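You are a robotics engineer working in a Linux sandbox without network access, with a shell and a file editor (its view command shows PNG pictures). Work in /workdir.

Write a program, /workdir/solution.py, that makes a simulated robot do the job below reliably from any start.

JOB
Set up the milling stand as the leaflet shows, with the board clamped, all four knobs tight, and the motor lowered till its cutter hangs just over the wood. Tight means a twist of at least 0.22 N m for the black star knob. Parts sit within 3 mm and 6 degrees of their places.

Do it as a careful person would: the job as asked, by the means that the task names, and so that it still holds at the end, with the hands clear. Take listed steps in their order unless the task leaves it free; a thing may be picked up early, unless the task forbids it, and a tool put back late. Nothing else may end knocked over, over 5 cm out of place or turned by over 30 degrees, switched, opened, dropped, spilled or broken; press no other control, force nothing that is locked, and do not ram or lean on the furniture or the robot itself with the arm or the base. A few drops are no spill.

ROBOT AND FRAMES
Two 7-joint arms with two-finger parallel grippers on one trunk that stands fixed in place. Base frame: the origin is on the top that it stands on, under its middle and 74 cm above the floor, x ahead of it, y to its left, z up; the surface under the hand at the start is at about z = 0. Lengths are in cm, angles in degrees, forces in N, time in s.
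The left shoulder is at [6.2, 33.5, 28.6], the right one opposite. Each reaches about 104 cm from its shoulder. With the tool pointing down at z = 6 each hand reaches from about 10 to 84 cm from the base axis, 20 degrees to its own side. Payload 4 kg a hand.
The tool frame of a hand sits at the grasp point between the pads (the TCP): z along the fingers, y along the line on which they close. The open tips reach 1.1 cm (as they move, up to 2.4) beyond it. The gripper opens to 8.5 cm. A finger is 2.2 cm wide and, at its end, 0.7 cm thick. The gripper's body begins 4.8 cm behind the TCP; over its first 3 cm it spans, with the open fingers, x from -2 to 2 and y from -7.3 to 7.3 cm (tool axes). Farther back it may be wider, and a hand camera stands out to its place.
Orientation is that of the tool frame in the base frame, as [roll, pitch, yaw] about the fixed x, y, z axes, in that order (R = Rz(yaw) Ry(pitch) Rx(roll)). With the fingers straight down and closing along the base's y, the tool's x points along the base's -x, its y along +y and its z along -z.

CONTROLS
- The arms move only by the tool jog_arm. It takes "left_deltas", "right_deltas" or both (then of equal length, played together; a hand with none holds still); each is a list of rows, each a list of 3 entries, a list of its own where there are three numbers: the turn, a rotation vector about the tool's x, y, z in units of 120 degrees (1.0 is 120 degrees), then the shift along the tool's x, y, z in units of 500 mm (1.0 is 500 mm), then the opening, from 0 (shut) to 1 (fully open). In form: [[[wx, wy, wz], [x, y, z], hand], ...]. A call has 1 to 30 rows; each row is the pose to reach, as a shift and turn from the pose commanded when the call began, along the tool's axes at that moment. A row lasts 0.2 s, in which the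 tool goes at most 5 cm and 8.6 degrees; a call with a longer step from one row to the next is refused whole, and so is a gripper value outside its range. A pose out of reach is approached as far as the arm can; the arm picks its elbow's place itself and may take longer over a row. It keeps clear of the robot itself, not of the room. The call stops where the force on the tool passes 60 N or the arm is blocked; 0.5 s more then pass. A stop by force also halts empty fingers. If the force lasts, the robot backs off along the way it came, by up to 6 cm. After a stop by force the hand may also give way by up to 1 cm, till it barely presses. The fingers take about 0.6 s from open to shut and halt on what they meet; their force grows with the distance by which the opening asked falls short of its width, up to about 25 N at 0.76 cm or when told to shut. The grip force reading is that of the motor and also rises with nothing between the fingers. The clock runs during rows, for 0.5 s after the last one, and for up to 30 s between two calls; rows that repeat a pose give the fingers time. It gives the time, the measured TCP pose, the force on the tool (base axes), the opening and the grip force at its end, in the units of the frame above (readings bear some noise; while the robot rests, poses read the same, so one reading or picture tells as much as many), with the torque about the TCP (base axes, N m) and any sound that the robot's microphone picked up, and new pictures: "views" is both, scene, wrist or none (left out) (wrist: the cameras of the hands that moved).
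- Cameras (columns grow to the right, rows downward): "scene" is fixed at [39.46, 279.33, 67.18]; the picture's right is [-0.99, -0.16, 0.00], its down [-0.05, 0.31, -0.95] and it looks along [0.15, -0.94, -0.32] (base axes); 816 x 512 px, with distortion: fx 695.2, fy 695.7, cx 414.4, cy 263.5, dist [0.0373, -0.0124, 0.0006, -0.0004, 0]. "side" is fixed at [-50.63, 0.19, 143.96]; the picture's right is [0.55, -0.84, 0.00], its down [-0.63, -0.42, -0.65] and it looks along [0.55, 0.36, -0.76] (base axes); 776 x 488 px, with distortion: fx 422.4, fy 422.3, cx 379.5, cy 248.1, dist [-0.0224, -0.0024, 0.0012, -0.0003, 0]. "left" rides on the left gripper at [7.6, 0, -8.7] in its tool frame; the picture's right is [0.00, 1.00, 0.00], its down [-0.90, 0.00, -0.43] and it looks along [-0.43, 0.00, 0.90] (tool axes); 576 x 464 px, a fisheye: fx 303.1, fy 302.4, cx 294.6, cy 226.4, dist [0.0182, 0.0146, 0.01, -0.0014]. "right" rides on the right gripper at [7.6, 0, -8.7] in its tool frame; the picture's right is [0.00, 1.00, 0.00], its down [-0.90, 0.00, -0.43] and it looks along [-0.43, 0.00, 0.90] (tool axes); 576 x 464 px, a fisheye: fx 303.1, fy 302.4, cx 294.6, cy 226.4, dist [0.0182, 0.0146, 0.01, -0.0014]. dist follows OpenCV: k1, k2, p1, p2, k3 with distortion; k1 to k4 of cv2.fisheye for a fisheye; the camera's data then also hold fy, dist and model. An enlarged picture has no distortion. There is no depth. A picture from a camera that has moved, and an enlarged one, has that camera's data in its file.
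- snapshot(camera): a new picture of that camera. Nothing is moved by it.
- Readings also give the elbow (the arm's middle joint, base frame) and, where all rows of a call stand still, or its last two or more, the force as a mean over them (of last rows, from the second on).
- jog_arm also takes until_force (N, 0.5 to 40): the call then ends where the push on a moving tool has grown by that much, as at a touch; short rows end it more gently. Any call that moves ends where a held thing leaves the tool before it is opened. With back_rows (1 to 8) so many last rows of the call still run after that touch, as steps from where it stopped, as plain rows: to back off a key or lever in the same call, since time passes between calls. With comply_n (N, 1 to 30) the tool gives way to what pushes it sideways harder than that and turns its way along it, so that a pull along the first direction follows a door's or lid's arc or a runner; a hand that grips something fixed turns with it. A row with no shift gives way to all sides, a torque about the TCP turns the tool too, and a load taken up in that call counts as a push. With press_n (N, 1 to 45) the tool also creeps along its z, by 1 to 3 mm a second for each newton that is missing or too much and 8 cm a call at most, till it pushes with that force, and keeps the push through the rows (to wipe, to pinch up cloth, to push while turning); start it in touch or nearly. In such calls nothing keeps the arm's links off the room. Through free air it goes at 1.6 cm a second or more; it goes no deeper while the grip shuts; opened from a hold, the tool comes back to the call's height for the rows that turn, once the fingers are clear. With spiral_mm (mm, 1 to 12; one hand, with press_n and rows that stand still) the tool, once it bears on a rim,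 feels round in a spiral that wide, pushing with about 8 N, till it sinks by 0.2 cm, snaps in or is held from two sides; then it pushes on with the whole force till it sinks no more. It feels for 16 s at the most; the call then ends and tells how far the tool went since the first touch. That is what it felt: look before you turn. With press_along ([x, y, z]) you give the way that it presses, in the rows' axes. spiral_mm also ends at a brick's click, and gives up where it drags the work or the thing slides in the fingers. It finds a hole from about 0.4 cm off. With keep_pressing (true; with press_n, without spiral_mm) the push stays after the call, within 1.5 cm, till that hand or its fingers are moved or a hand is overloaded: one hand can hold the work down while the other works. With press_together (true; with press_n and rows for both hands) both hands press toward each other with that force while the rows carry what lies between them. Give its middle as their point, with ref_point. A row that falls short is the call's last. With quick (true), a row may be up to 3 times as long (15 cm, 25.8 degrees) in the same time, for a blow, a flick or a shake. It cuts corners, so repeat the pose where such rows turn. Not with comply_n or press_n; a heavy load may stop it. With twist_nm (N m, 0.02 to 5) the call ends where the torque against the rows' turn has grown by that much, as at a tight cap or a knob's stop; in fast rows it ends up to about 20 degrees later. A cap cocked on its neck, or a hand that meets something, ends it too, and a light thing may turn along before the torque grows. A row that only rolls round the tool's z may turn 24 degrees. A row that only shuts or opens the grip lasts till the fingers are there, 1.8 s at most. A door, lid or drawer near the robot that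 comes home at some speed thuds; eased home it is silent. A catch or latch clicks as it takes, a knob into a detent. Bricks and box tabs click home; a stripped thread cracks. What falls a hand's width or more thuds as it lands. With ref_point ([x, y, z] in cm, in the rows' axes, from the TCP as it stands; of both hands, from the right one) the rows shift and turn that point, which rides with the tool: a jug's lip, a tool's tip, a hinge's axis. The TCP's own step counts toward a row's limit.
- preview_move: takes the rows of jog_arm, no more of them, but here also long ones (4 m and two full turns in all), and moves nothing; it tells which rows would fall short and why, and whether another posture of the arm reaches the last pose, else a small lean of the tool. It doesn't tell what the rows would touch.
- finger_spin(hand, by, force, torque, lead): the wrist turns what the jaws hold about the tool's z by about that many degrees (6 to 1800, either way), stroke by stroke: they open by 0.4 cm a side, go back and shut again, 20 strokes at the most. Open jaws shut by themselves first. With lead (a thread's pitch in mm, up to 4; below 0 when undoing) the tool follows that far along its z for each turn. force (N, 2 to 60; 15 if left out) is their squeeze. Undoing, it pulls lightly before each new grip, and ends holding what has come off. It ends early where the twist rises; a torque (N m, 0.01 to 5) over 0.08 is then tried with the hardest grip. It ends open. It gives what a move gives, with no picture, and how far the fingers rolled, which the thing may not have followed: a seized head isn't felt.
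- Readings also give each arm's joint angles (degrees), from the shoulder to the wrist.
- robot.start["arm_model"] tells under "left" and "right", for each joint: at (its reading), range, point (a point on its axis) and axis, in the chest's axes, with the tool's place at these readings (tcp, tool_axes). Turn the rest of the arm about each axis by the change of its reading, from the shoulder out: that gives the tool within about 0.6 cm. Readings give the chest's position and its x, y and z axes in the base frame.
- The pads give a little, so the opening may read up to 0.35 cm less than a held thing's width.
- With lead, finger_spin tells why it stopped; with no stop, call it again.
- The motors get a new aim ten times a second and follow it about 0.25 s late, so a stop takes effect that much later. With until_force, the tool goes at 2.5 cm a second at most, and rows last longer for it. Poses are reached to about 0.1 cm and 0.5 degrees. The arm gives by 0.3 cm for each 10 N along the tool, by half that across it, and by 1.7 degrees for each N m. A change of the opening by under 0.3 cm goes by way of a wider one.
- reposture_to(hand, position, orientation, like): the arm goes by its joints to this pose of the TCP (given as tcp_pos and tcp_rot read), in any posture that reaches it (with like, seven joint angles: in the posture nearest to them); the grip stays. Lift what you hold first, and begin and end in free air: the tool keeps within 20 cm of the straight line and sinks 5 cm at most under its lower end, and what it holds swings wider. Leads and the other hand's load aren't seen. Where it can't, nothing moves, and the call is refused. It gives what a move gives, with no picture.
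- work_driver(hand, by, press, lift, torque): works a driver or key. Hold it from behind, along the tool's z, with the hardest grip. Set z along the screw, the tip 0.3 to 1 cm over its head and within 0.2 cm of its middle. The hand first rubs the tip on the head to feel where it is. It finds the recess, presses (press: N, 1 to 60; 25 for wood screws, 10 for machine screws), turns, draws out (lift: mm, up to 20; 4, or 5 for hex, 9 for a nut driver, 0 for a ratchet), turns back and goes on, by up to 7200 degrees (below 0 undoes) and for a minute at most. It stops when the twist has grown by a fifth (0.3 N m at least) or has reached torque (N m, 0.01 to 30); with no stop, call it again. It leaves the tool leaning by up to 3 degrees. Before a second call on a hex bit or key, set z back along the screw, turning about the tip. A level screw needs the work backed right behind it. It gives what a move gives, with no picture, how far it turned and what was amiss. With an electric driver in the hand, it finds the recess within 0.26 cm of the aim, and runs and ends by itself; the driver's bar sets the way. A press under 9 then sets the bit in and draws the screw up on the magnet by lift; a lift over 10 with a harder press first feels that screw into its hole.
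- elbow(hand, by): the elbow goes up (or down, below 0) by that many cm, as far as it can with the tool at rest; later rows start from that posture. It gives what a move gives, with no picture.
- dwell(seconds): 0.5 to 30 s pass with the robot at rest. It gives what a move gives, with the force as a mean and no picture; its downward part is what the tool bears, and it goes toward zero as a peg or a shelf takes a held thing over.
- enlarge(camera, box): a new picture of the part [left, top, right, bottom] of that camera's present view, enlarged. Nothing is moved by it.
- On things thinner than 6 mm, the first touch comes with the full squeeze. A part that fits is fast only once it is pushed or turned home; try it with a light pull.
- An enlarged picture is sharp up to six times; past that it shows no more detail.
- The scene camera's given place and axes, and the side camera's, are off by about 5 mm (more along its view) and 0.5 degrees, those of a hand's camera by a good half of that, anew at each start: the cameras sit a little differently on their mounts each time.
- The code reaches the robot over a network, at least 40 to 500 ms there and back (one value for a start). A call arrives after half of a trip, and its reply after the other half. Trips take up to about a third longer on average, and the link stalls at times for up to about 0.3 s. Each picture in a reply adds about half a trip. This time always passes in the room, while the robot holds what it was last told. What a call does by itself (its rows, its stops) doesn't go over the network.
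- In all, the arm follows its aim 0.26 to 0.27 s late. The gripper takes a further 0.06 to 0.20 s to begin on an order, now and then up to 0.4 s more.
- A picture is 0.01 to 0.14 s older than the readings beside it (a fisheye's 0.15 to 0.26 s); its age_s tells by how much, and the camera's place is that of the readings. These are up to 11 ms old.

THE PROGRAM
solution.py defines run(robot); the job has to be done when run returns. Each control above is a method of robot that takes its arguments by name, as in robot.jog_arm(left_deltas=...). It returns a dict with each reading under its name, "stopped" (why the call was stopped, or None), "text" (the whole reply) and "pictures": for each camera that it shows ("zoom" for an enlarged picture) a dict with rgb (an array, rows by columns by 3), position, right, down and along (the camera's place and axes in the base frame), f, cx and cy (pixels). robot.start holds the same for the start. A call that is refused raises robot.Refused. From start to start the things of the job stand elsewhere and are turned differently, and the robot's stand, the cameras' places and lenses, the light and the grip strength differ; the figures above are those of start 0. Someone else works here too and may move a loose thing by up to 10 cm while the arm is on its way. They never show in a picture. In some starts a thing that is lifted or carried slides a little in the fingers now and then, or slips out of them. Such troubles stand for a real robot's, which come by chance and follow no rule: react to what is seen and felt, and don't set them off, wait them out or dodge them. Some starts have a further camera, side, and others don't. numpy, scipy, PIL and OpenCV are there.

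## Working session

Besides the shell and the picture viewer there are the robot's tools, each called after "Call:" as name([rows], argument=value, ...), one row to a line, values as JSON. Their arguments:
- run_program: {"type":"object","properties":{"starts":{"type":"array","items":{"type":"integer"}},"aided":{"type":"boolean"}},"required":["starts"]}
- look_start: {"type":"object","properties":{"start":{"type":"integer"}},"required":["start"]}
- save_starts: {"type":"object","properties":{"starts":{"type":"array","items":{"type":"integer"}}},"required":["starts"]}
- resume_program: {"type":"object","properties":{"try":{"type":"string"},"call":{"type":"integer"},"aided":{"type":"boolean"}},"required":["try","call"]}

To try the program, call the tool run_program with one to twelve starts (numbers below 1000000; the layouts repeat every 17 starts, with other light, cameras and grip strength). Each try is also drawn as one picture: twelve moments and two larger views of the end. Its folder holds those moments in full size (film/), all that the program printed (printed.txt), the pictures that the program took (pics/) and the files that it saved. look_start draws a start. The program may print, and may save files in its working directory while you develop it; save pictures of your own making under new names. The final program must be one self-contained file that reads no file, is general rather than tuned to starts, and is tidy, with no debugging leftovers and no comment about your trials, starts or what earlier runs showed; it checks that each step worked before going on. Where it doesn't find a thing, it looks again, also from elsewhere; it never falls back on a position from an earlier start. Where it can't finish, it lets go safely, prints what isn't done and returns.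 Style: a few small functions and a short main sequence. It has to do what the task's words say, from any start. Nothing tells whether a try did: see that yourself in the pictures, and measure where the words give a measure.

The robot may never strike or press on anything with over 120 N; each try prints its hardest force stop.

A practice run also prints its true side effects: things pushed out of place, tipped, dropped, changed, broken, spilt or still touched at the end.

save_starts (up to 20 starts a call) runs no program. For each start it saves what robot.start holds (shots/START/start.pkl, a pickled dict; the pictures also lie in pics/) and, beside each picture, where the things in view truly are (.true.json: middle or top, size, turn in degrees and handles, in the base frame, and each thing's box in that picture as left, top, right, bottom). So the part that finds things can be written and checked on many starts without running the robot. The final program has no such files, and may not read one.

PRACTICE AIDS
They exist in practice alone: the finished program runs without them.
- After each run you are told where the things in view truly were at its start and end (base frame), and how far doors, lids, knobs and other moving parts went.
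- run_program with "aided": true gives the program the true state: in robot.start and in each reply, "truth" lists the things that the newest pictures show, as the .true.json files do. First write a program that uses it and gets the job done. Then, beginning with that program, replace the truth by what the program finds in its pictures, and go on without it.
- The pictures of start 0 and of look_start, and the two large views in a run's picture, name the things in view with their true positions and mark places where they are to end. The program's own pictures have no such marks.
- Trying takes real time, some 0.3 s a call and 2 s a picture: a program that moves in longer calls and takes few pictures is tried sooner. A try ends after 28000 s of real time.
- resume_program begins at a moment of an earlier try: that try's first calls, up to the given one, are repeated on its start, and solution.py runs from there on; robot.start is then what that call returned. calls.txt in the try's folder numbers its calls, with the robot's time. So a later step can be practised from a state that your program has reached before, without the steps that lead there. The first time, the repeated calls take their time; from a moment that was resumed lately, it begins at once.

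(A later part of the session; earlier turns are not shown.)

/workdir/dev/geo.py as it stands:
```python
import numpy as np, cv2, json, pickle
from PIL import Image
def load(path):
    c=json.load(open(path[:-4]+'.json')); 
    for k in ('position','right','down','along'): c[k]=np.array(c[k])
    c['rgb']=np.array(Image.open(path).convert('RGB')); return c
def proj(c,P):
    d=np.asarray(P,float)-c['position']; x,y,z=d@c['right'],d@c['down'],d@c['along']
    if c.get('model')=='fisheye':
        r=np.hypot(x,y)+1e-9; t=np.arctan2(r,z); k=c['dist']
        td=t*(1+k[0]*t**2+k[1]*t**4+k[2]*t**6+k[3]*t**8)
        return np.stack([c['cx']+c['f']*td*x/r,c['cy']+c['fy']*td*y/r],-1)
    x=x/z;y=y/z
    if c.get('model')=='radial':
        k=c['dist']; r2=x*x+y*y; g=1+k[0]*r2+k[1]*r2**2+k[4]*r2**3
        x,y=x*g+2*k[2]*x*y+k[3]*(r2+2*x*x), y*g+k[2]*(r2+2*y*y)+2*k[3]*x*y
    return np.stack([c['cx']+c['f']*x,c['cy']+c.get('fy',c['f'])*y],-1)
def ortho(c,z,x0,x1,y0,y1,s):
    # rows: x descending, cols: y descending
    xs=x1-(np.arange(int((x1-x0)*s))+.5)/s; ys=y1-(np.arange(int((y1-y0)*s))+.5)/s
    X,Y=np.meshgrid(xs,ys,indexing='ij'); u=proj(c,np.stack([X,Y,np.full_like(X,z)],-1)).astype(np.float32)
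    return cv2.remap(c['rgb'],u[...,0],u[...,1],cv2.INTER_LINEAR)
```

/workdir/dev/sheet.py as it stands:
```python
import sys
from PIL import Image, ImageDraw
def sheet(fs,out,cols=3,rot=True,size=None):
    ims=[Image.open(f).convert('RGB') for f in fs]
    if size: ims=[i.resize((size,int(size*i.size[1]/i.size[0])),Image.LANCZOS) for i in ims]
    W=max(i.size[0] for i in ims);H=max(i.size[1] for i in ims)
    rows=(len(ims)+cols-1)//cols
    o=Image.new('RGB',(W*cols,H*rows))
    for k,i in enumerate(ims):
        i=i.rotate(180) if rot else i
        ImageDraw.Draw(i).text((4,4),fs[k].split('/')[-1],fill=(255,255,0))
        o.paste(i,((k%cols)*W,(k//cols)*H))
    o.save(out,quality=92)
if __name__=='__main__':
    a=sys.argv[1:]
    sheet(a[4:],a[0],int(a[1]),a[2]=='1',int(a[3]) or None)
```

View /workdir/pics/a.jpg

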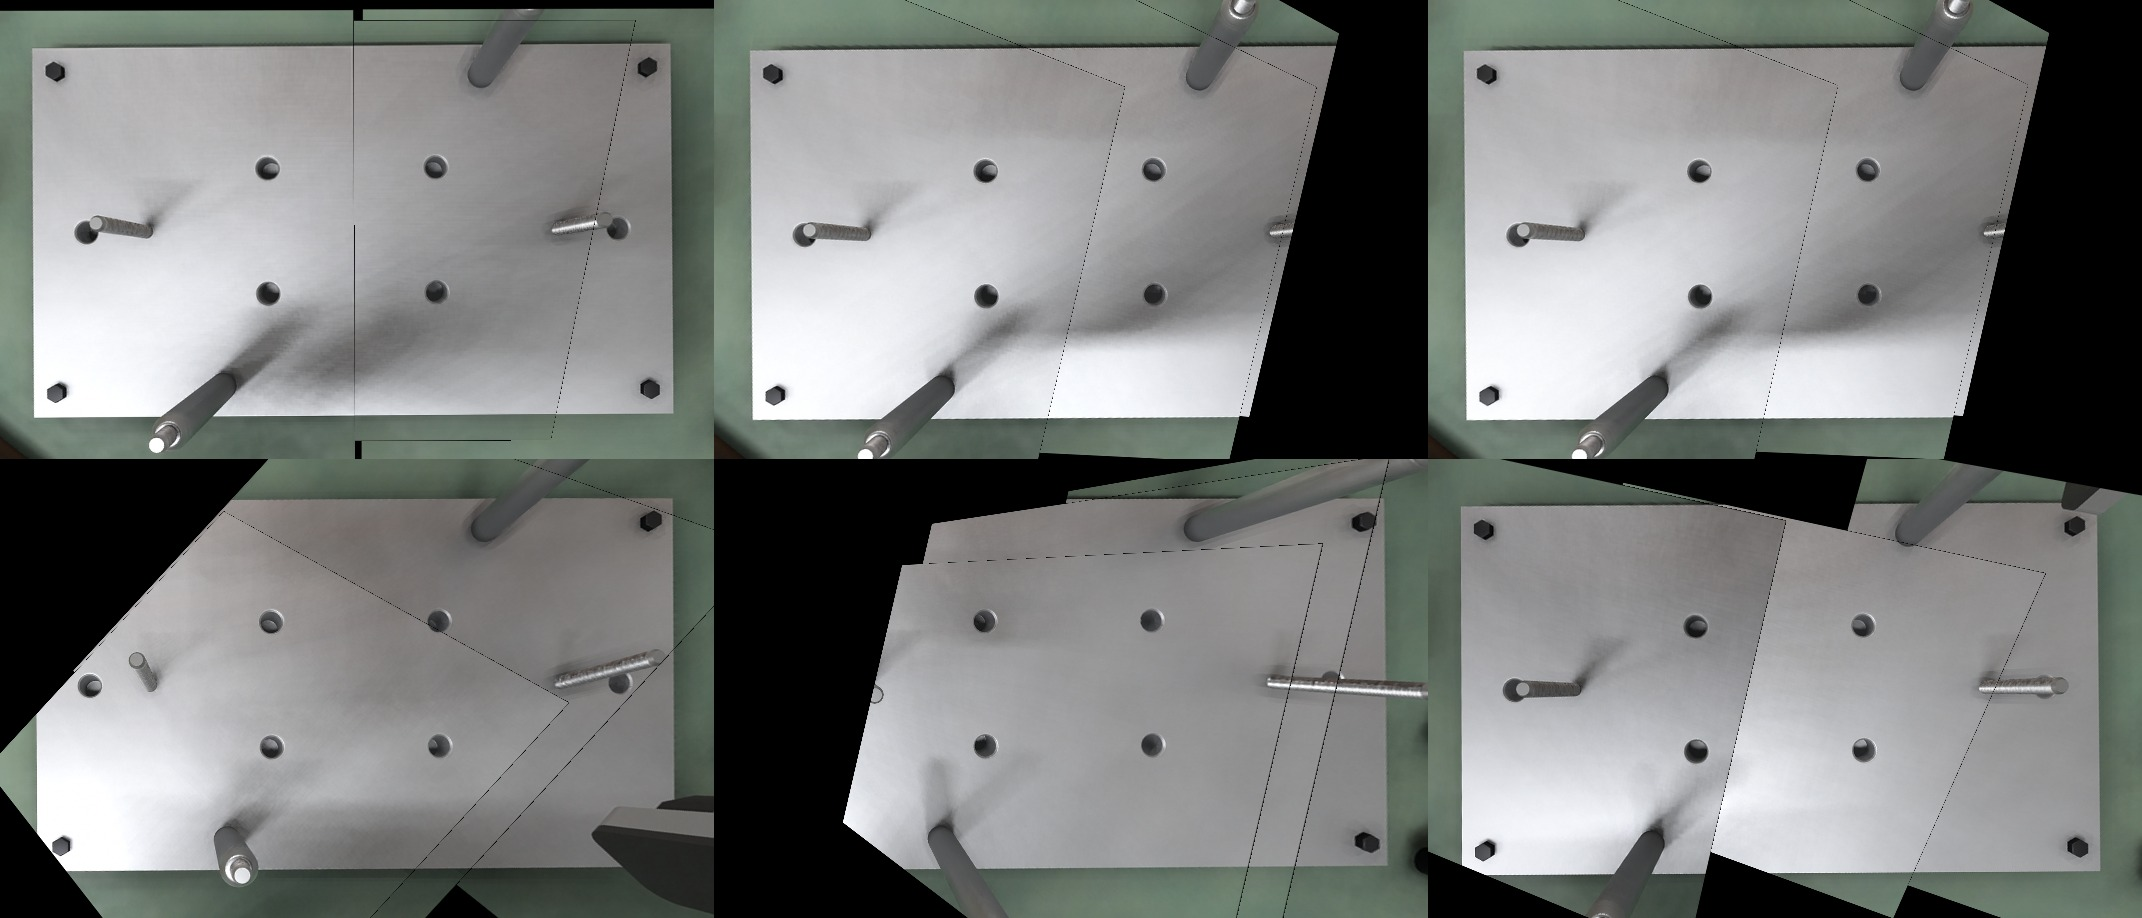

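```bash
cd /workdir; cat > dev/ba.py <<'EOF'
import sys; sys.path.insert(0,'/workdir/dev')
from geo import *
from scipy.spatial.transform import Rotation as Rot
from scipy.optimize import least_squares
def corr(c,e,off=0):
    R=np.stack([c['right'],c['down'],c['along']],1); R=Rot.from_matrix(R).as_matrix()
    R2=R@Rot.from_rotvec(e[3:6],degrees=True).as_matrix()
    d=dict(c); d['position']=c['position']+R@e[:3]; d['right'],d['down'],d['along']=R2.T
    d['cx']=c['cx']+off; d['cy']=c['cy']+off
    return d
def circle(cx,cy,z,r,n=32):
    a=np.arange(n)*2*np.pi/n
    return np.stack([cx+r*np.cos(a),cy+r*np.sin(a),z+0*a],1),np.stack([-np.sin(a),np.cos(a),0*a],1)
def seg(a,b,n):
    a=np.array(a,float);b=np.array(b,float);t=(np.arange(n)+.5)/n
    return a+t[:,None]*(b-a),np.tile((b-a)/np.linalg.norm(b-a),(n,1))
def search(c,P,T,L):
    if 'img' not in c: c['img']=cv2.GaussianBlur(c['rgb'].astype(np.float32),(0,0),0.7)
    u=proj(c,P); t=proj(c,P+T*.01)-u; t/=np.linalg.norm(t,axis=1,keepdims=True); n=np.stack([t[:,1],-t[:,0]],1)
    s=np.arange(-L-1,L+1.01,.25)
    q=(u[:,None]+s[None,:,None]*n[:,None]).astype(np.float32)
    v=cv2.remap(c['img'],q[...,0],q[...,1],cv2.INTER_CUBIC)
    g=np.linalg.norm(v[:,6:]-v[:,:-6],axis=2); ss=s[3:-3]
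    k=np.argmax(g[:,1:-1],1)+1; i=np.arange(len(k))
    a,b,d=g[i,k-1],g[i,k],g[i,k+1]
    off=ss[k]+.25*np.clip(.5*(a-d)/(a-2*b+d-1e-9),-1,1)
    H,W=c['rgb'].shape[:2]
    ok=(b>12)&(b>=a)&(b>=d)&(u[:,0]>L+3)&(u[:,0]<W-L-3)&(u[:,1]>L+3)&(u[:,1]<H-L-3)&((P-c['position'])@c['along']>1)
    return u+off[:,None]*n,n,ok
def fit(model,cams,x0,free,Ls=(10,6,3,2,1.5,1.5),verbose=True):
    x=dict(x0)
    for L in Ls:
        obs=[]
        for k,c in enumerate(cams):
            cc,P,T=model(x,k,c)
            if 'img' not in c: c['img']=cv2.GaussianBlur(c['rgb'].astype(np.float32),(0,0),0.7)
            cc['img']=c['img']; obs.append(search(cc,P,T,L))
        def res(v,split=False):
            y=dict(x); y.update(zip(free,v)); r=[]
            for k,c in enumerate(cams):
                cc,P,T=model(y,k,c); u,n,ok=obs[k]
                r.append(((proj(cc,P)-u)*n).sum(1)[ok])
            return r if split else np.concatenate(r)
        s=least_squares(res,[x[f] for f in free],loss='cauchy',f_scale=max(L/5,.25),max_nfev=15)
        x.update(zip(free,s.x))
    if verbose:
        print('median abs res px',np.round([np.median(np.abs(r)) if len(r) else 0 for r in res(s.x,True)],2))
        print({f:round(float(x[f]),3) for f in free})
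    return x
def draw(c,P,col=(255,0,255),im=None):
    im=c['rgb'].copy() if im is None else im
    for u in proj(c,P):
        if abs(u).max()<5000: cv2.circle(im,tuple(int(round(a*16)) for a in u),8,col,-1,cv2.LINE_AA,4)
    return im
def plate(x,k,c):
    e=np.array([x['e%d'%i] for i in range(6)])
    cc=corr(c,e,x['off'])
    v=x.get('vid',lambda k:k//3)(k)
    cc['position']=cc['position']+np.array([x.get(f'd{v}{a}',0) for a in 'xyz'])
    a,b,z=x['a'],x['b'],x['z']
    L=[seg((-a,-b,z),(a,-b,z),60),seg((a,-b,z),(a,b,z),100),seg((a,b,z),(-a,b,z),60),seg((-a,b,z),(-a,-b,z),100)]
    for sx in(-1,1):
        for sy in(-1,1): L.append(circle(sx*x['hx'],sy*x['hy'],z,x['r']))
        L.append(circle(0,sx*x['py'],z,x['r']))
    P=np.vstack([l[0] for l in L]);T=np.vstack([l[1] for l in L])
    R=Rot.from_euler('xyz',[x['rx'],x['ry'],x['yaw']],degrees=True).as_matrix()
    return cc,P@R.T+[x['x'],x['y'],0],T@R.T
if __name__=='__main__':
    cams=[pickle.load(open(f'runs/005_start0/cal{k}_{i}.pkl','rb')) for k in range(6) for i in range(3)]
    x=dict(a=11,b=19,z=2,hx=3.7,hy=5,py=15.8,r=.72,x=30.3,y=20.1,yaw=0,rx=0,ry=0,off=0,**{'e%d'%i:0 for i in range(6)})
    E=['e%d'%i for i in range(6)]
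    x=fit(plate,cams,x,['x','y','yaw']+E,Ls=(12,8,5,3))
    x=fit(plate,cams,x,['x','y','yaw','a','b','z','hx','hy','py','r','off']+E,Ls=(3,2,1.5,1.5))
    pickle.dump(x,open('dev/plate0.pkl','wb'))
    D=[f'd{v}{a}' for v in range(6) for a in 'xyz']
    y=dict(x,**{d:0 for d in D}); fit(plate,cams,y,D,Ls=(1.5,1.5))
EOF
time python3 dev/ba.py
```

```text
median abs res px [0.36 0.37 0.25 0.21 0.32 0.33 0.18 0.29 0.43 0.42 0.42 0.37 0.7  0.56
 0.37 0.19 0.45 0.39]
{'x': 30.537, 'y': 20.056, 'yaw': -0.063, 'e0': -0.28, 'e1': 0.127, 'e2': -0.296, 'e3': -0.138, 'e4': -0.109, 'e5': 0.459}
median abs res px [0.19 0.23 0.18 0.16 0.23 0.23 0.22 0.24 0.27 0.18 0.19 0.15 0.17 0.18
 0.17 0.16 0.45 0.33]
{'x': 30.541, 'y': 20.047, 'yaw': -0.0, 'a': 10.993, 'b': 18.993, 'z': 1.991, 'hx': 3.726, 'hy': 5.025, 'py': 15.813, 'r': 0.71, 'off': -0.674, 'e0': -0.301, 'e1': 0.099, 'e2': -0.269, 'e3': -0.124, 'e4': -0.101, 'e5': 0.395}
median abs res px [0.13 0.15 0.15 0.13 0.17 0.21 0.14 0.16 0.2  0.13 0.16 0.16 0.15 0.17
 0.13 0.15 0.39 0.16]
{'d0x': 0.001, 'd0y': 0.005, 'd0z': 0.018, 'd1x': -0.006, 'd1y': -0.005, 'd1z': 0.001, 'd2x': 0.007, 'd2y': -0.015, 'd2z': 0.0, 'd3x': 0.001, 'd3y': -0.001, 'd3z': -0.008, 'd4x': -0.003, 'd4y': -0.001, 'd4z': 0.002, 'd5x': 0.004, 'd5y': 0.006, 'd5z': -0.008}
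real	0m40.619s
user	0m44.987s
sys	0m0.555s
```

```bash
cd /workdir; cat > dev/meas.py <<'EOF'
from ba import *
def ring(r,z,c=(0,0),n=48):
    a=np.arange(n)*2*np.pi/n; return np.stack([c[0]+r*np.cos(a),c[1]+r*np.sin(a),z+0*a],1)
def lathe(prof,c=(0,0)): return np.vstack([ring(r,z,c) for r,z in prof])
def make(shape,cams,x0,e,free,step=.1,Ls=(10,6,3,2,1.5),out=None):
    cs=[corr(c,e,-.5) for c in cams]
    x=dict(x0)
    for L in Ls:
        obs=[]
        solids,rims=shape(x)
        for c in cs:
            hulls=[cv2.convexHull(proj(c,s).astype(np.float32),returnPoints=False)[:,0] for s in solids]
            polys=[proj(c,s[h]).astype(np.float32) for s,h in zip(solids,hulls)]
            idx=[]
            for k,(s,h) in enumerate(zip(solids+rims,hulls+[np.arange(len(r)) for r in rims])):
                for i,j in zip(h,np.roll(h,-1)):
                    n=max(1,int(np.linalg.norm(s[i]-s[j])/step))
                    for t in (np.arange(n)+.5)/n:
                        u=proj(c,s[i]*(1-t)+s[j]*t)
                        if k<len(solids) and any(cv2.pointPolygonTest(p,(float(u[0]),float(u[1])),True)>-1 for m,p in enumerate(polys) if m!=k): continue
                        idx.append((k,i,j,t))
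            base=np.cumsum([0]+[len(s) for s in solids+rims]); idx=np.array(idx)
            I=(base[idx[:,0].astype(int)]+idx[:,1]).astype(int);J=(base[idx[:,0].astype(int)]+idx[:,2]).astype(int);t=idx[:,3:]
            V=np.vstack(solids+rims); P=V[I]*(1-t)+V[J]*t; T=V[J]-V[I]; T/=np.linalg.norm(T,axis=1,keepdims=True)
            obs.append((I,J,t)+search(c,P,T,L))
        def res(v):
            y=dict(x); y.update(zip(free,v)); s,r=shape(y); V=np.vstack(s+r)
            return np.concatenate([((proj(c,V[I]*(1-t)+V[J]*t)-u)*n).sum(1)[ok] for c,(I,J,t,u,n,ok) in zip(cs,obs)]+[(v-np.array([x0[f] for f in free]))*.5])
        s=least_squares(res,[x[f] for f in free],loss='cauchy',f_scale=max(L/4,.4),max_nfev=15); x.update(zip(free,s.x))
    print(np.round(np.median(np.abs(s.fun)),2),{f:round(float(x[f]),3) for f in free})
    ims=[]
    so,r=shape(x); V=np.vstack(so+r)
    for c,(I,J,t,u,n,ok) in zip(cs,obs):
        if ok.sum()>10: ims.append(draw(c,V[I]*(1-t)+V[J]*t)[::-1,::-1])
    return x,ims
def save(ims,cols=4,out='/workdir/pics/a.jpg'):
    ims=list(ims)+[ims[0]*0]*(-len(ims)%cols)
    Image.fromarray(np.vstack([np.hstack(ims[i:i+cols]) for i in range(0,len(ims),cols)])).save(out,quality=90)
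def rz(P,x):
    return P@Rot.from_euler('z',x.get('yaw',0),degrees=True).as_matrix().T+[x['x'],x['y'],0]
def prism(pts,z0,z1): return np.array([[a,b,z] for z in (z0,z1) for a,b in pts],float)
L=lambda n,r='004':pickle.load(open(f'/workdir/runs/{r}_start0/{n}.pkl','rb'))
EOF
cd dev; cat > m1.py <<'EOF'
from meas import *
p=pickle.load(open('plate0.pkl','rb')); e=np.array([p['e%d'%i] for i in range(6)])
cams=[L(f'cal{k}_{i}','005') for k in (0,3,4,5) for i in range(3)]+[L(f'plate{j}{i}') for j in range(2) for i in range(3)]
O=np.array([p['x'],p['y']])
def stud(x): return [lathe([(x['r'],2),(x['r'],x['h']-.07),(x['r']-.07,x['h'])],O+s*np.array([x['a'],x['b']])) for s in (1,-1)],[]
x,i1=make(stud,cams,dict(r=.4,h=8,a=0,b=12.2),e,['r','h','a','b'],step=.05)
def col(x): return [lathe(pr,O+s*np.array([x['a'],x['b']])) for s in (1,-1) for pr in ([(x['R'],2),(x['R'],x['s']-x['c']),(x['R']-x['c'],x['s'])],[(x['r'],x['s']),(x['r'],x['h']-.07),(x['r']-.07,x['h'])])],[]
x,i2=make(col,cams,dict(R=.8,s=11.2,c=.2,r=.4,h=12.5,a=9.1,b=-7.5),e,['R','s','r','h','a','b'],step=.05)
cams=[L(n) for n in ('rack','post','peg','rack2')]
def peg(x): return [lathe([(x['r'],x['z0']),(x['r'],x['h']-x['c']),(x['r']-x['d'],x['h'])],(x['x'],x['y']))],[ring(x['r']-x['d'],x['h'],(x['x'],x['y']))]
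x,i3=make(peg,cams,dict(r=.9,z0=2.2,h=5.1,c=.4,d=.25,x=45.2,y=46.3),e,['r','z0','h','c','d','x','y'])
def post(x): return [lathe([(x['r'],x['z0']),(x['r'],x['s']-.05),(x['r']-.05,x['s'])],(x['x'],x['y'])),lathe([(x['p'],x['s']),(x['p'],x['h']-x['c']),(x['p']-x['d'],x['h'])],(x['x'],x['y']))],[]
x,i4=make(post,cams,dict(r=1,z0=2.2,s=6,p=.4,h=7.2,c=.2,d=.2,x=46,y=55.4),e,['r','z0','s','p','h','c','d','x','y'])
def strap(x):
    w=x['w'];o=[(-x['n'],-x['t']),(-x['m'],-w),(x['l']-.3,-w),(x['l']-.09,-w+.09),(x['l'],-w+.3)]; o=o+[(a,-b) for a,b in o[::-1]]
    return [rz(prism(o,0,1.2),x)],[rz(ring(x[r],1.2,(c,0)),x) for c,r in((0,'r1'),(x['d'],'r2'))]+[rz(prism(o,0,1.2)[10:],x)]
x,i5=make(strap,[L('strap'),L('strap2')],dict(w=1.3,n=3.2,t=.8,m=1.7,l=4.8,r1=.52,r2=.52,d=3.6,x=47.4,y=62.1,yaw=-8),e,['w','n','t','m','l','r1','r2','d','x','y','yaw'])
save(i1[-3:]+i2[-4:-1]+i3[1:3]+i4[:2]+i5)
EOF
time python3 m1.py
```

```text
0.29 {'r': 0.395, 'h': 8.102, 'a': 0.003, 'b': 12.224}
0.22 {'R': 0.8, 's': 11.217, 'r': 0.306, 'h': 12.672, 'a': 9.202, 'b': -7.716}
0.23 {'r': 0.895, 'z0': 2.348, 'h': 5.052, 'c': 0.339, 'd': 0.216, 'x': 45.237, 'y': 46.316}
0.27 {'r': 0.989, 'z0': 2.355, 's': 6.231, 'p': 0.404, 'h': 7.153, 'c': 0.163, 'd': 0.146, 'x': 46.061, 'y': 55.478}
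0.47 {'w': 1.274, 'n': 2.989, 't': 0.797, 'm': 1.645, 'l': 4.992, 'r1': 0.556, 'r2': 0.466, 'd': 3.596, 'x': 47.181, 'y': 62.162, 'yaw': -7.953}
real	0m15.728s
user	0m16.769s
sys	0m0.459s
```

View /workdir/pics/a.jpg

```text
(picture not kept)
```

```bash
cd /workdir; python3 - <<'EOF'
import pickle,numpy as np
for s in range(0,17,3):
    m=pickle.load(open(f'shots/{s}/start.pkl','rb'))['arm_model']
    for h in m:
        p=np.array(m[h]['point']); print(s,h,p[0],p[1][2],np.round([np.linalg.norm(p[3]-p[1]),np.linalg.norm(p[5]-p[3]),np.linalg.norm(m[h]['tcp']-p[5])],2),m[h]['axis'][0],end=' | ')
    print()
EOF
cat > dev/lib1.py <<'EOF'
import numpy as np, cv2, pickle, time
from scipy.spatial.transform import Rotation as Rot
from PIL import Image
LOG=open('log.txt','w')
def log(*a): print(*a,file=LOG,flush=True)
def pose(xyz=(0,0,0),rot=(0,0,0)):
    T=np.eye(4); T[:3,3]=xyz; T[:3,:3]=Rot.from_rotvec(rot,degrees=True).as_matrix(); return T
inv=np.linalg.inv
def down(p,yaw=180,tilt=0):
    "tool x points along heading yaw (camera on that side); tilt>0 leans the wrist toward the camera's side"
    return pose(p,(0,0,yaw))@pose(rot=(180,0,0))@pose(rot=(0,-tilt,0))
def up(T,h): return pose((0,0,h))@T
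CAM=np.eye(4); CAM[:3,3]=(7.6,0,-8.7); CAM[:3,:3]=np.array([[0,1,0],[-.9026,0,-.4305],[-.4305,0,.9026]]).T
class Hand:
    def __init__(s,robot,n):
        s.r=robot; s.n=n; s.sg=1 if n=='left' else -1; s.S=np.array([6,33*s.sg,28.6]); s.w=8.5
        s.read(robot.start); s.aim=s.at.copy()
    def read(s,o,tag=''):
        n=s.n; s.o=o; s.at=np.eye(4); s.at[:3,3]=o[n+'_tcp_pos']; s.at[:3,:3]=Rot.from_euler('xyz',o[n+'_tcp_rot'],degrees=True).as_matrix()
        extra=[l for l in o['text'].split('\n') if not l.startswith(('left','right','chest','time'))]
        log(f"{o['time']:.1f} {n[0]} {tag}",o[n+'_tcp_pos'],o[n+'_tcp_rot'],'F',o[n+'_force'],'M',o[n+'_moment'],'w',o[n+'_opening'],o[n+'_grasp_force'],'q',[int(a) for a in o[n+'_joint angles']],*extra)
        return o
    def ik(s,T):
        L1,L2=42.08,31.43
        d=T[:3,3]-31*T[:3,2]-s.S; az=np.arctan2(d[1],d[0])
        c=(d@d-L1**2-L2**2)/(2*L1*L2); q4=np.arccos(np.clip(c,-1,1))
        q2=np.arctan2(np.hypot(*d[:2]),d[2])-np.arctan2(L2*np.sin(q4),L1+L2*np.cos(q4))
        F=Rot.from_euler('ZY',[az,q2+q4]).as_matrix()
        a5,q6,a7=Rot.from_matrix(F.T@T[:3,:3]@np.diag([-1,-1,1])).as_euler('ZYZ')
        return np.degrees([-s.sg*az,q2,0,q4,s.sg*a5,q6,s.sg*a7])
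    def travel(s,T):
        q=s.ik(T); log('   travel to',T[:3,3].round(2),q.round())
        o=s.r.reposture_to(hand=s.n,position=list(T[:3,3]),orientation=list(Rot.from_matrix(T[:3,:3]).as_euler('xyz',degrees=True)),like=list(q))
        s.aim=T.copy(); return s.read(o,'travel')
    def go(s,T=None,w=None,step=4,hold=0,**kw):
        T=s.aim if T is None else T; s.w=s.w if w is None else w
        D=inv(s.aim)@T; d=D[:3,3]; r=Rot.from_matrix(D[:3,:3]).as_rotvec(degrees=True)
        n=int(min(30-hold,max(1,np.ceil(np.linalg.norm(d)/step),np.ceil(np.linalg.norm(r)/8))))
        rows=[[list(r*(i+1)/n/120),list(d*(i+1)/n/50),s.w/8.5] for i in range(n)]; rows+=[rows[-1]]*hold
        o=s.r.jog_arm(**{s.n+'_deltas':rows},views='none',**kw); s.read(o,f'go{T[:3,3].round(2)}{kw or ""}')
        s.aim=s.at.copy() if o['stopped'] or 'press_n' in kw else T.copy(); return o
    def zoom(s,P,size,name):
        C=s.at@CAM; x,y,z=(inv(C)@[*P,1])[:3]; r=np.hypot(x,y); t=np.arctan2(r,z); c=s.r.start['pictures'][s.n]
        u=np.array([c['cx'],c['cy']])+c['f']*t*(1+c['dist'][0]*t*t)*np.array([x,y])/r
        h=int(min(230,max(20,c['f']*size/2/np.hypot(r,z)))); u=np.clip(u,h,[576-h,464-h]).astype(int)
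        z=s.r.enlarge(camera=s.n,box=[int(u[0]-h),int(u[1]-h),int(u[0]+h),int(u[1]+h)])['pictures']['zoom']
        z['tool']=s.at.copy(); Image.fromarray(z['rgb']).save(name+'.png'); pickle.dump(z,open(name+'.pkl','wb')); return z
    def snap(s,name):
        z=s.r.snapshot(camera=s.n)['pictures'][s.n]
        z['tool']=s.at.copy(); Image.fromarray(z['rgb']).save(name+'.png'); pickle.dump(z,open(name+'.pkl','wb')); return z
    def spin(s,**kw):
        o=s.r.finger_spin(hand=s.n,**kw); s.read(o,f'spin{kw}'); s.aim=s.at.copy(); return o
O=np.array([30.545,20.045,0])
EOF
cat dev/lib1.py > solution.py; cat >> solution.py <<'EOF'
def run(robot):
    L=Hand(robot,'left'); R=Hand(robot,'right')
    L.travel(down([30,55,30],0))
    for k,(p,yaw,t) in enumerate([((30,12,26),90,0),((26,16,24),0,0),((34,14,24),200,0),((30,8,18),270-20,20)]):
        R.travel(down(p,yaw,t)); R.go(hold=2); R.zoom(O+[0,0,2],40,f'rc{k}')
    R.travel(down([42,-20,16],160)); R.go(hold=2); R.zoom([40.6,-20.5,1.6],30,'br0'); R.zoom([33.8,-21.8,5],8,'sl0')
    R.travel(down([32,-16,14],0)); R.go(hold=2); R.zoom([40.6,-20.5,1.6],30,'br1'); R.zoom([28.9,-30.8,4],10,'sl1'); R.snap('back')
    R.travel(down([24,-12,10],30,30)); R.go(hold=2); R.zoom([18.7,-4.5,1.5],7,'kn0'); R.snap('back2')
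    R.travel(down([18.7,-6,9],0)); R.go(hold=2); R.zoom([18.7,-4.5,1.5],7,'kn1')
    R.travel(down([40,-25,24],270,30)); R.go(hold=2); R.zoom([49.9,-6.5,9],22,'mo0')
    L.travel(down([38,22,25],0))
    R.travel(down([36,-12,28],270,50)); R.go(hold=2); R.zoom([38,22,33],30,'gr0')
    L.travel(down([38,22,25],90)); L.go(w=3,hold=3); R.zoom([38,22,33],30,'gr1')
    R.travel(down([35,-30,28],0))
    P=np.array([45.237,46.316,5.3])
    G=down(P,-95+180+90-90)
    G=down(P,85)
    L.travel(up(G,12)); L.go(up(G,7),hold=2); L.zoom(P-[0,0,1.5],7,'pre')
    L.go(G,until_force=6); L.go(hold=2); L.go(w=0); L.go(hold=2); g=inv(L.at)@pose([45.237,46.316,2.4]); log(g.round(2))
    L.go(up(G,12),step=2); L.zoom(L.at[:3,3]-[0,0,1.5],6,'held')
    T=pose(O+[3.7,5,2])@inv(g)
    L.travel(up(T,12)); L.go(up(T,2)); L.go(hold=2); L.zoom(L.at[:3,3]-[0,0,2],6,'over')
    L.go(up(T,-.3),until_force=8); L.go(hold=3); L.go(press_n=15,hold=5); L.go(w=3); L.go(up(T,8)); L.zoom(O+[3.7,5,3],6,'done')
EOF
```

```text
0 left [  6.    33.   -12.83] 0.0 [42.09 31.44 30.95] [0.0, 0.0, -1.0] | 0 right [  6.   -33.   -12.83] 0.0 [42.08 31.44 30.95] [0.0, 0.0, 1.0] | 
3 left [  6.    33.   -12.83] 0.0 [42.08 31.44 30.95] [0.0, 0.0, -1.0] | 3 right [  6.   -33.   -12.83] 0.0 [42.09 31.44 30.95] [0.0, 0.0, 1.0] | 
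6 left [  6.    33.   -12.83] 0.0 [42.08 31.45 30.95] [0.0, 0.0, -1.0] | 6 right [  6.   -33.   -12.83] 0.0 [42.09 31.44 30.95] [0.0, 0.0, 1.0] | 
9 left [  6.    33.   -12.83] 0.0 [42.08 31.45 30.95] [0.0, 0.0, -1.0] | 9 right [  6.   -33.   -12.83] 0.0 [42.08 31.44 30.95] [0.0, 0.0, 1.0] | 
12 left [  6.    33.   -12.83] 0.0 [42.08 31.45 30.95] [0.0, 0.0, -1.0] | 12 right [  6.   -33.   -12.83] 0.0 [42.09 31.45 30.95] [0.0, 0.0, 1.0] | 
15 left [  6.    33.   -12.83] 0.0 [42.07 31.45 30.95] [0.0, 0.0, -1.0] | 15 right [  6.   -33.   -12.83] 0.0 [42.09 31.45 30.95] [0.0, 0.0, 1.0] | 
```

Call:
run_program(starts=[0])

```text
start 0: the program ran to its end; ended at 146 s after 59 calls; force stops 0; side effects: none; picture: runs/006_start0/film.png
truly, at the start (base frame, cm): orange stop peg middle [45.2, 46.3, 3.1], turned -95.0 degrees; orange stop peg middle [49.8, 45.9, 3.1], turned -95.0 degrees; orange stop peg middle [45.6, 50.9, 3.1], turned -95.0 degrees; orange stop peg middle [50.2, 50.4, 3.1], turned -95.0 degrees; pale packing board middle [35.8, 54.4, 0.9], turned -96.0 degrees; dark hardwood board middle [18.7, 47.8, 1.0], turned -129.0 degrees; black heel post middle [46.0, 55.4, 4.1], turned -95.0 degrees; blue strap clamp middle [48.2, 62.0, 0.6], turned -8.0 degrees; red depth sleeve middle [33.8, -21.8, 3.9], turned -107.0 degrees; black heel post middle [50.6, 55.0, 4.1], turned -95.0 degrees; blue strap clamp middle [50.6, 68.0, 0.6], turned -20.0 degrees; red depth sleeve middle [28.9, -30.8, 3.9], turned -95.0 degrees; motor bridge middle [40.6, -20.5, 0.8], turned -89.0 degrees; milling motor middle [49.9, -6.5, 9.4], turned -90.0 degrees; black star knob middle [9.9, 3.1, 1.2], turned 90.0 degrees; black star knob middle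 [18.7, -4.5, 1.2], turned 121.0 degrees
truly, at the end (base frame, cm): orange stop peg middle [34.2, 25.0, 2.7], turned -95.0 degrees; orange stop peg middle [49.8, 45.9, 3.1], turned -95.0 degrees; orange stop peg middle [45.6, 50.9, 3.1], turned -95.0 degrees; orange stop peg middle [50.2, 50.4, 3.1], turned -95.0 degrees; pale packing board middle [35.8, 54.4, 0.9], turned -96.0 degrees; dark hardwood board middle [18.7, 47.8, 1.0], turned -129.0 degrees; black heel post middle [46.0, 55.4, 4.1], turned -95.0 degrees; blue strap clamp middle [48.2, 62.0, 0.6], turned -8.0 degrees; red depth sleeve middle [33.8, -21.8, 3.9], turned -107.0 degrees; black heel post middle [50.6, 55.0, 4.1], turned -95.0 degrees; blue strap clamp middle [50.6, 68.0, 0.6], turned -20.0 degrees; red depth sleeve middle [28.9, -30.8, 3.9], turned -95.0 degrees; motor bridge middle [40.6, -20.5, 0.8], turned -89.0 degrees; milling motor middle [49.9, -6.5, 9.4], turned -90.0 degrees; black star knob middle [9.9, 3.1, 1.2], turned 90.0 degrees; black star knob middle [18.7, -4.5, 1.2], turned 121.0 degrees
```

```bash
cd /workdir; R=runs/006_start0; cut -c1-230 $R/log.txt | sed 's/ M \[[^]]*\]//' | awk 'NR<12 || NR>34'; python3 dev/sheet.py pics/a.jpg 4 1 480 $R/{gr0,gr1,back,back2,mo0,kn0,kn1,sl1,pre,held,over,done}.png
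```

```text
0.0 l  [51.23, 37.9, 33.64] [-180.0, 0.0, -180.0] F [0.5, 0.9, 0.1] w 8.51 0.0 q [19, 22, 40, 77, -14, 85, -160]
0.0 r  [37.49, -3.35, 33.68] [180.0, 0.0, 180.0] F [-1.0, 0.1, 0.2] w 8.54 0.0 q [39, 16, -5, 81, 1, 82, 135]
   travel to [30. 55. 30.] [-43.   4.   0. 104.  -0.  72.  43.]
11.1 l travel [30.0, 54.99, 30.01] [-180.0, 0.0, -0.1] F [0.2, -0.5, 0.7] w 8.51 0.1 q [-33, 3, 9, 104, 0, 72, 43]
   travel to [30. 12. 26.] [62. 29.  0. 76.  0. 75. 28.]
17.2 r travel [30.04, 11.98, 26.03] [-179.9, 0.0, 90.1] F [0.4, 0.7, -0.2] w 8.54 0.1 q [61, 29, 0, 75, 0, 74, 28]
18.4 r go[30. 12. 26.] [30.04, 11.98, 26.05] [-179.9, -0.1, 90.1] F [-0.2, -0.7, -0.6] w 8.54 0.1 q [61, 29, 0, 75, 0, 74, 28]
   travel to [26. 16. 24.] [ 68.  33.   0.  74.   0.  73. -68.]
24.4 r travel [26.05, 15.98, 23.96] [-179.9, 0.1, 0.2] F [-0.6, -0.8, -0.9] w 8.54 0.1 q [67, 32, 0, 74, 0, 73, -67]
25.6 r go[26. 16. 24.] [26.05, 15.98, 23.97] [-179.8, 0.1, 0.2] F [0.1, 0.0, 0.0] w 8.54 0.1 q [67, 32, 0, 74, 0, 73, -67]
   travel to [34. 14. 24.] [ 59.  35.   0.  69.  -0.  75. 141.]
106.4 r travel [36.0, -12.05, 27.97] [-179.9, 49.7, -89.8] F [0.2, 0.1, 0.2] w 8.54 0.1 q [-5, 10, 0, 123, -56, 66, -51]
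107.6 r go[ 36. -12.  28.] [35.99, -12.03, 27.97] [-180.0, 49.8, -89.8] F [-0.9, -0.2, -0.4] w 8.54 0.1 q [-5, 10, 0, 123, -56, 66, -51]
   travel to [38. 22. 25.] [  19.    8.    0.  109.    0.   63. -109.]
113.2 l travel [38.03, 21.97, 25.0] [-180.0, 0.1, 89.9] F [-0.1, -0.2, -0.2] w 8.51 0.1 q [19, 8, 1, 109, 0, 62, -108]
115.0 l go[38. 22. 25.] [38.04, 21.97, 25.0] [-180.0, 0.1, 89.9] F [-1.0, -0.1, -0.2] w 2.96 0.2 q [19, 7, 1, 109, 0, 62, -108]
   travel to [ 35. -30.  28.] [  6.  -0.   0. 112.   0.  68.  -6.]
119.0 r travel [35.02, -29.97, 28.04] [-179.9, 0.1, 0.0] F [0.3, 0.0, -0.2] w 8.54 0.1 q [0, 0, -5, 111, 0, 68, -5]
   travel to [45.24 46.32 17.3 ] [-19.  23.   0. 104.   0.  53. -66.]
122.0 l travel [45.25, 46.38, 17.29] [-179.9, 0.0, 85.2] F [-1.0, -0.1, 0.2] w 3.01 0.0 q [-18, 23, 1, 104, 0, 52, -65]
123.4 l go[45.24 46.32 12.3 ] [45.36, 46.38, 12.38] [-179.9, -0.1, 85.2] F [0.1, 0.1, 0.7] w 3.01 0.0 q [-17, 27, 1, 107, 0, 44, -65]
127.1 l go[45.24 46.32  5.3 ]{'until_force': 6} [45.32, 46.28, 5.5] [-179.9, 0.0, 85.2] F [-0.5, -0.1, 0.2] w 2.97 0.0 q [-17, 35, 1, 111, -1, 33, -64]
128.3 l go[45.24 46.32  5.3 ] [45.34, 46.29, 5.54] [-179.9, -0.1, 85.2] F [0.4, 0.6, -0.4] w 2.97 0.0 q [-17, 35, 1, 111, -1, 33, -64]
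129.3 l go[45.24 46.32  5.3 ] [45.34, 46.29, 5.55] [-179.9, -0.1, 85.2] F [1.5, -0.1, 0.5] w 1.79 25.0 q [-17, 35, 1, 111, -1, 33, -64]
130.5 l go[45.24 46.32  5.3 ] [45.34, 46.29, 5.55] [-180.0, -0.1, 85.2] F [-0.1, 0.4, 0.4] w 1.79 24.7 q [-17, 35, 1, 111, -1, 33, -64]
[[ 0.08  1.    0.    0.01]
 [ 1.   -0.08 -0.   -0.1 ]
 [ 0.    0.   -1.    3.15]
 [ 0.    0.    0.    1.  ]]
132.5 l go[45.24 46.32 17.3 ] [45.13, 46.05, 17.46] [-180.0, -0.1, 85.2] F [-0.3, 0.2, -0.2] w 1.79 24.4 q [-16, 22, 3, 104, -1, 52, -65]
   travel to [34.35 25.02 17.15] [  16.   10.    0.  125.    0.   46. -101.]
135.4 l travel [34.33, 25.05, 17.15] [-179.9, -0.1, 85.2] F [-0.1, 0.1, 0.0] w 1.79 24.9 q [15, 9, 0, 124, 0, 45, -100]
136.6 l go[34.35 25.02  7.15] [34.02, 25.07, 7.02] [-179.9, -0.1, 85.2] F [0.1, -0.8, 0.5] w 1.79 25.0 q [16, 24, 0, 133, 0, 22, -100]
137.8 l go[34.35 25.02  7.15] [34.03, 25.08, 7.06] [-179.9, -0.1, 85.2] F [0.1, 0.6, 0.9] w 1.79 24.8 q [15, 23, 0, 133, 0, 22, -100]
139.9 l go[34.35 25.02  4.85]{'until_force': 8} [34.17, 25.01, 5.14] [179.5, -0.2, 85.2] F [2.8, 1.3, 0.7] w 1.79 24.5 q [16, 27, 0, 134, 0, 17, -100] stopped in row 1 (left hand): the force on the tool change
141.3 l go[34.17 25.01  5.14] [34.18, 25.01, 5.14] [179.7, -0.1, 85.2] F [2.7, 0.7, 0.7] w 1.79 24.5 q [16, 27, 0, 134, 0, 18, -100]
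143.1 l go[34.17 25.01  5.14]{'press_n': 15} [34.19, 25.01, 5.13] [179.7, -0.1, 85.2] F [-0.1, 0.5, 14.2] w 1.79 24.8 q [16, 27, 0, 134, 0, 17, -100]
144.5 l go[34.19 25.01  5.13] [34.17, 25.02, 5.12] [179.7, -0.1, 85.2] F [0.5, -0.2, -0.1] w 2.97 0.1 q [16, 27, 0, 134, 0, 17, -100]
145.7 l go[34.35 25.02 13.15] [34.24, 24.85, 12.86] [180.0, 0.0, 85.2] F [-0.1, -0.4, -0.6] w 2.97 0.0 q [17, 15, 1, 128, 0, 36, -100]
```

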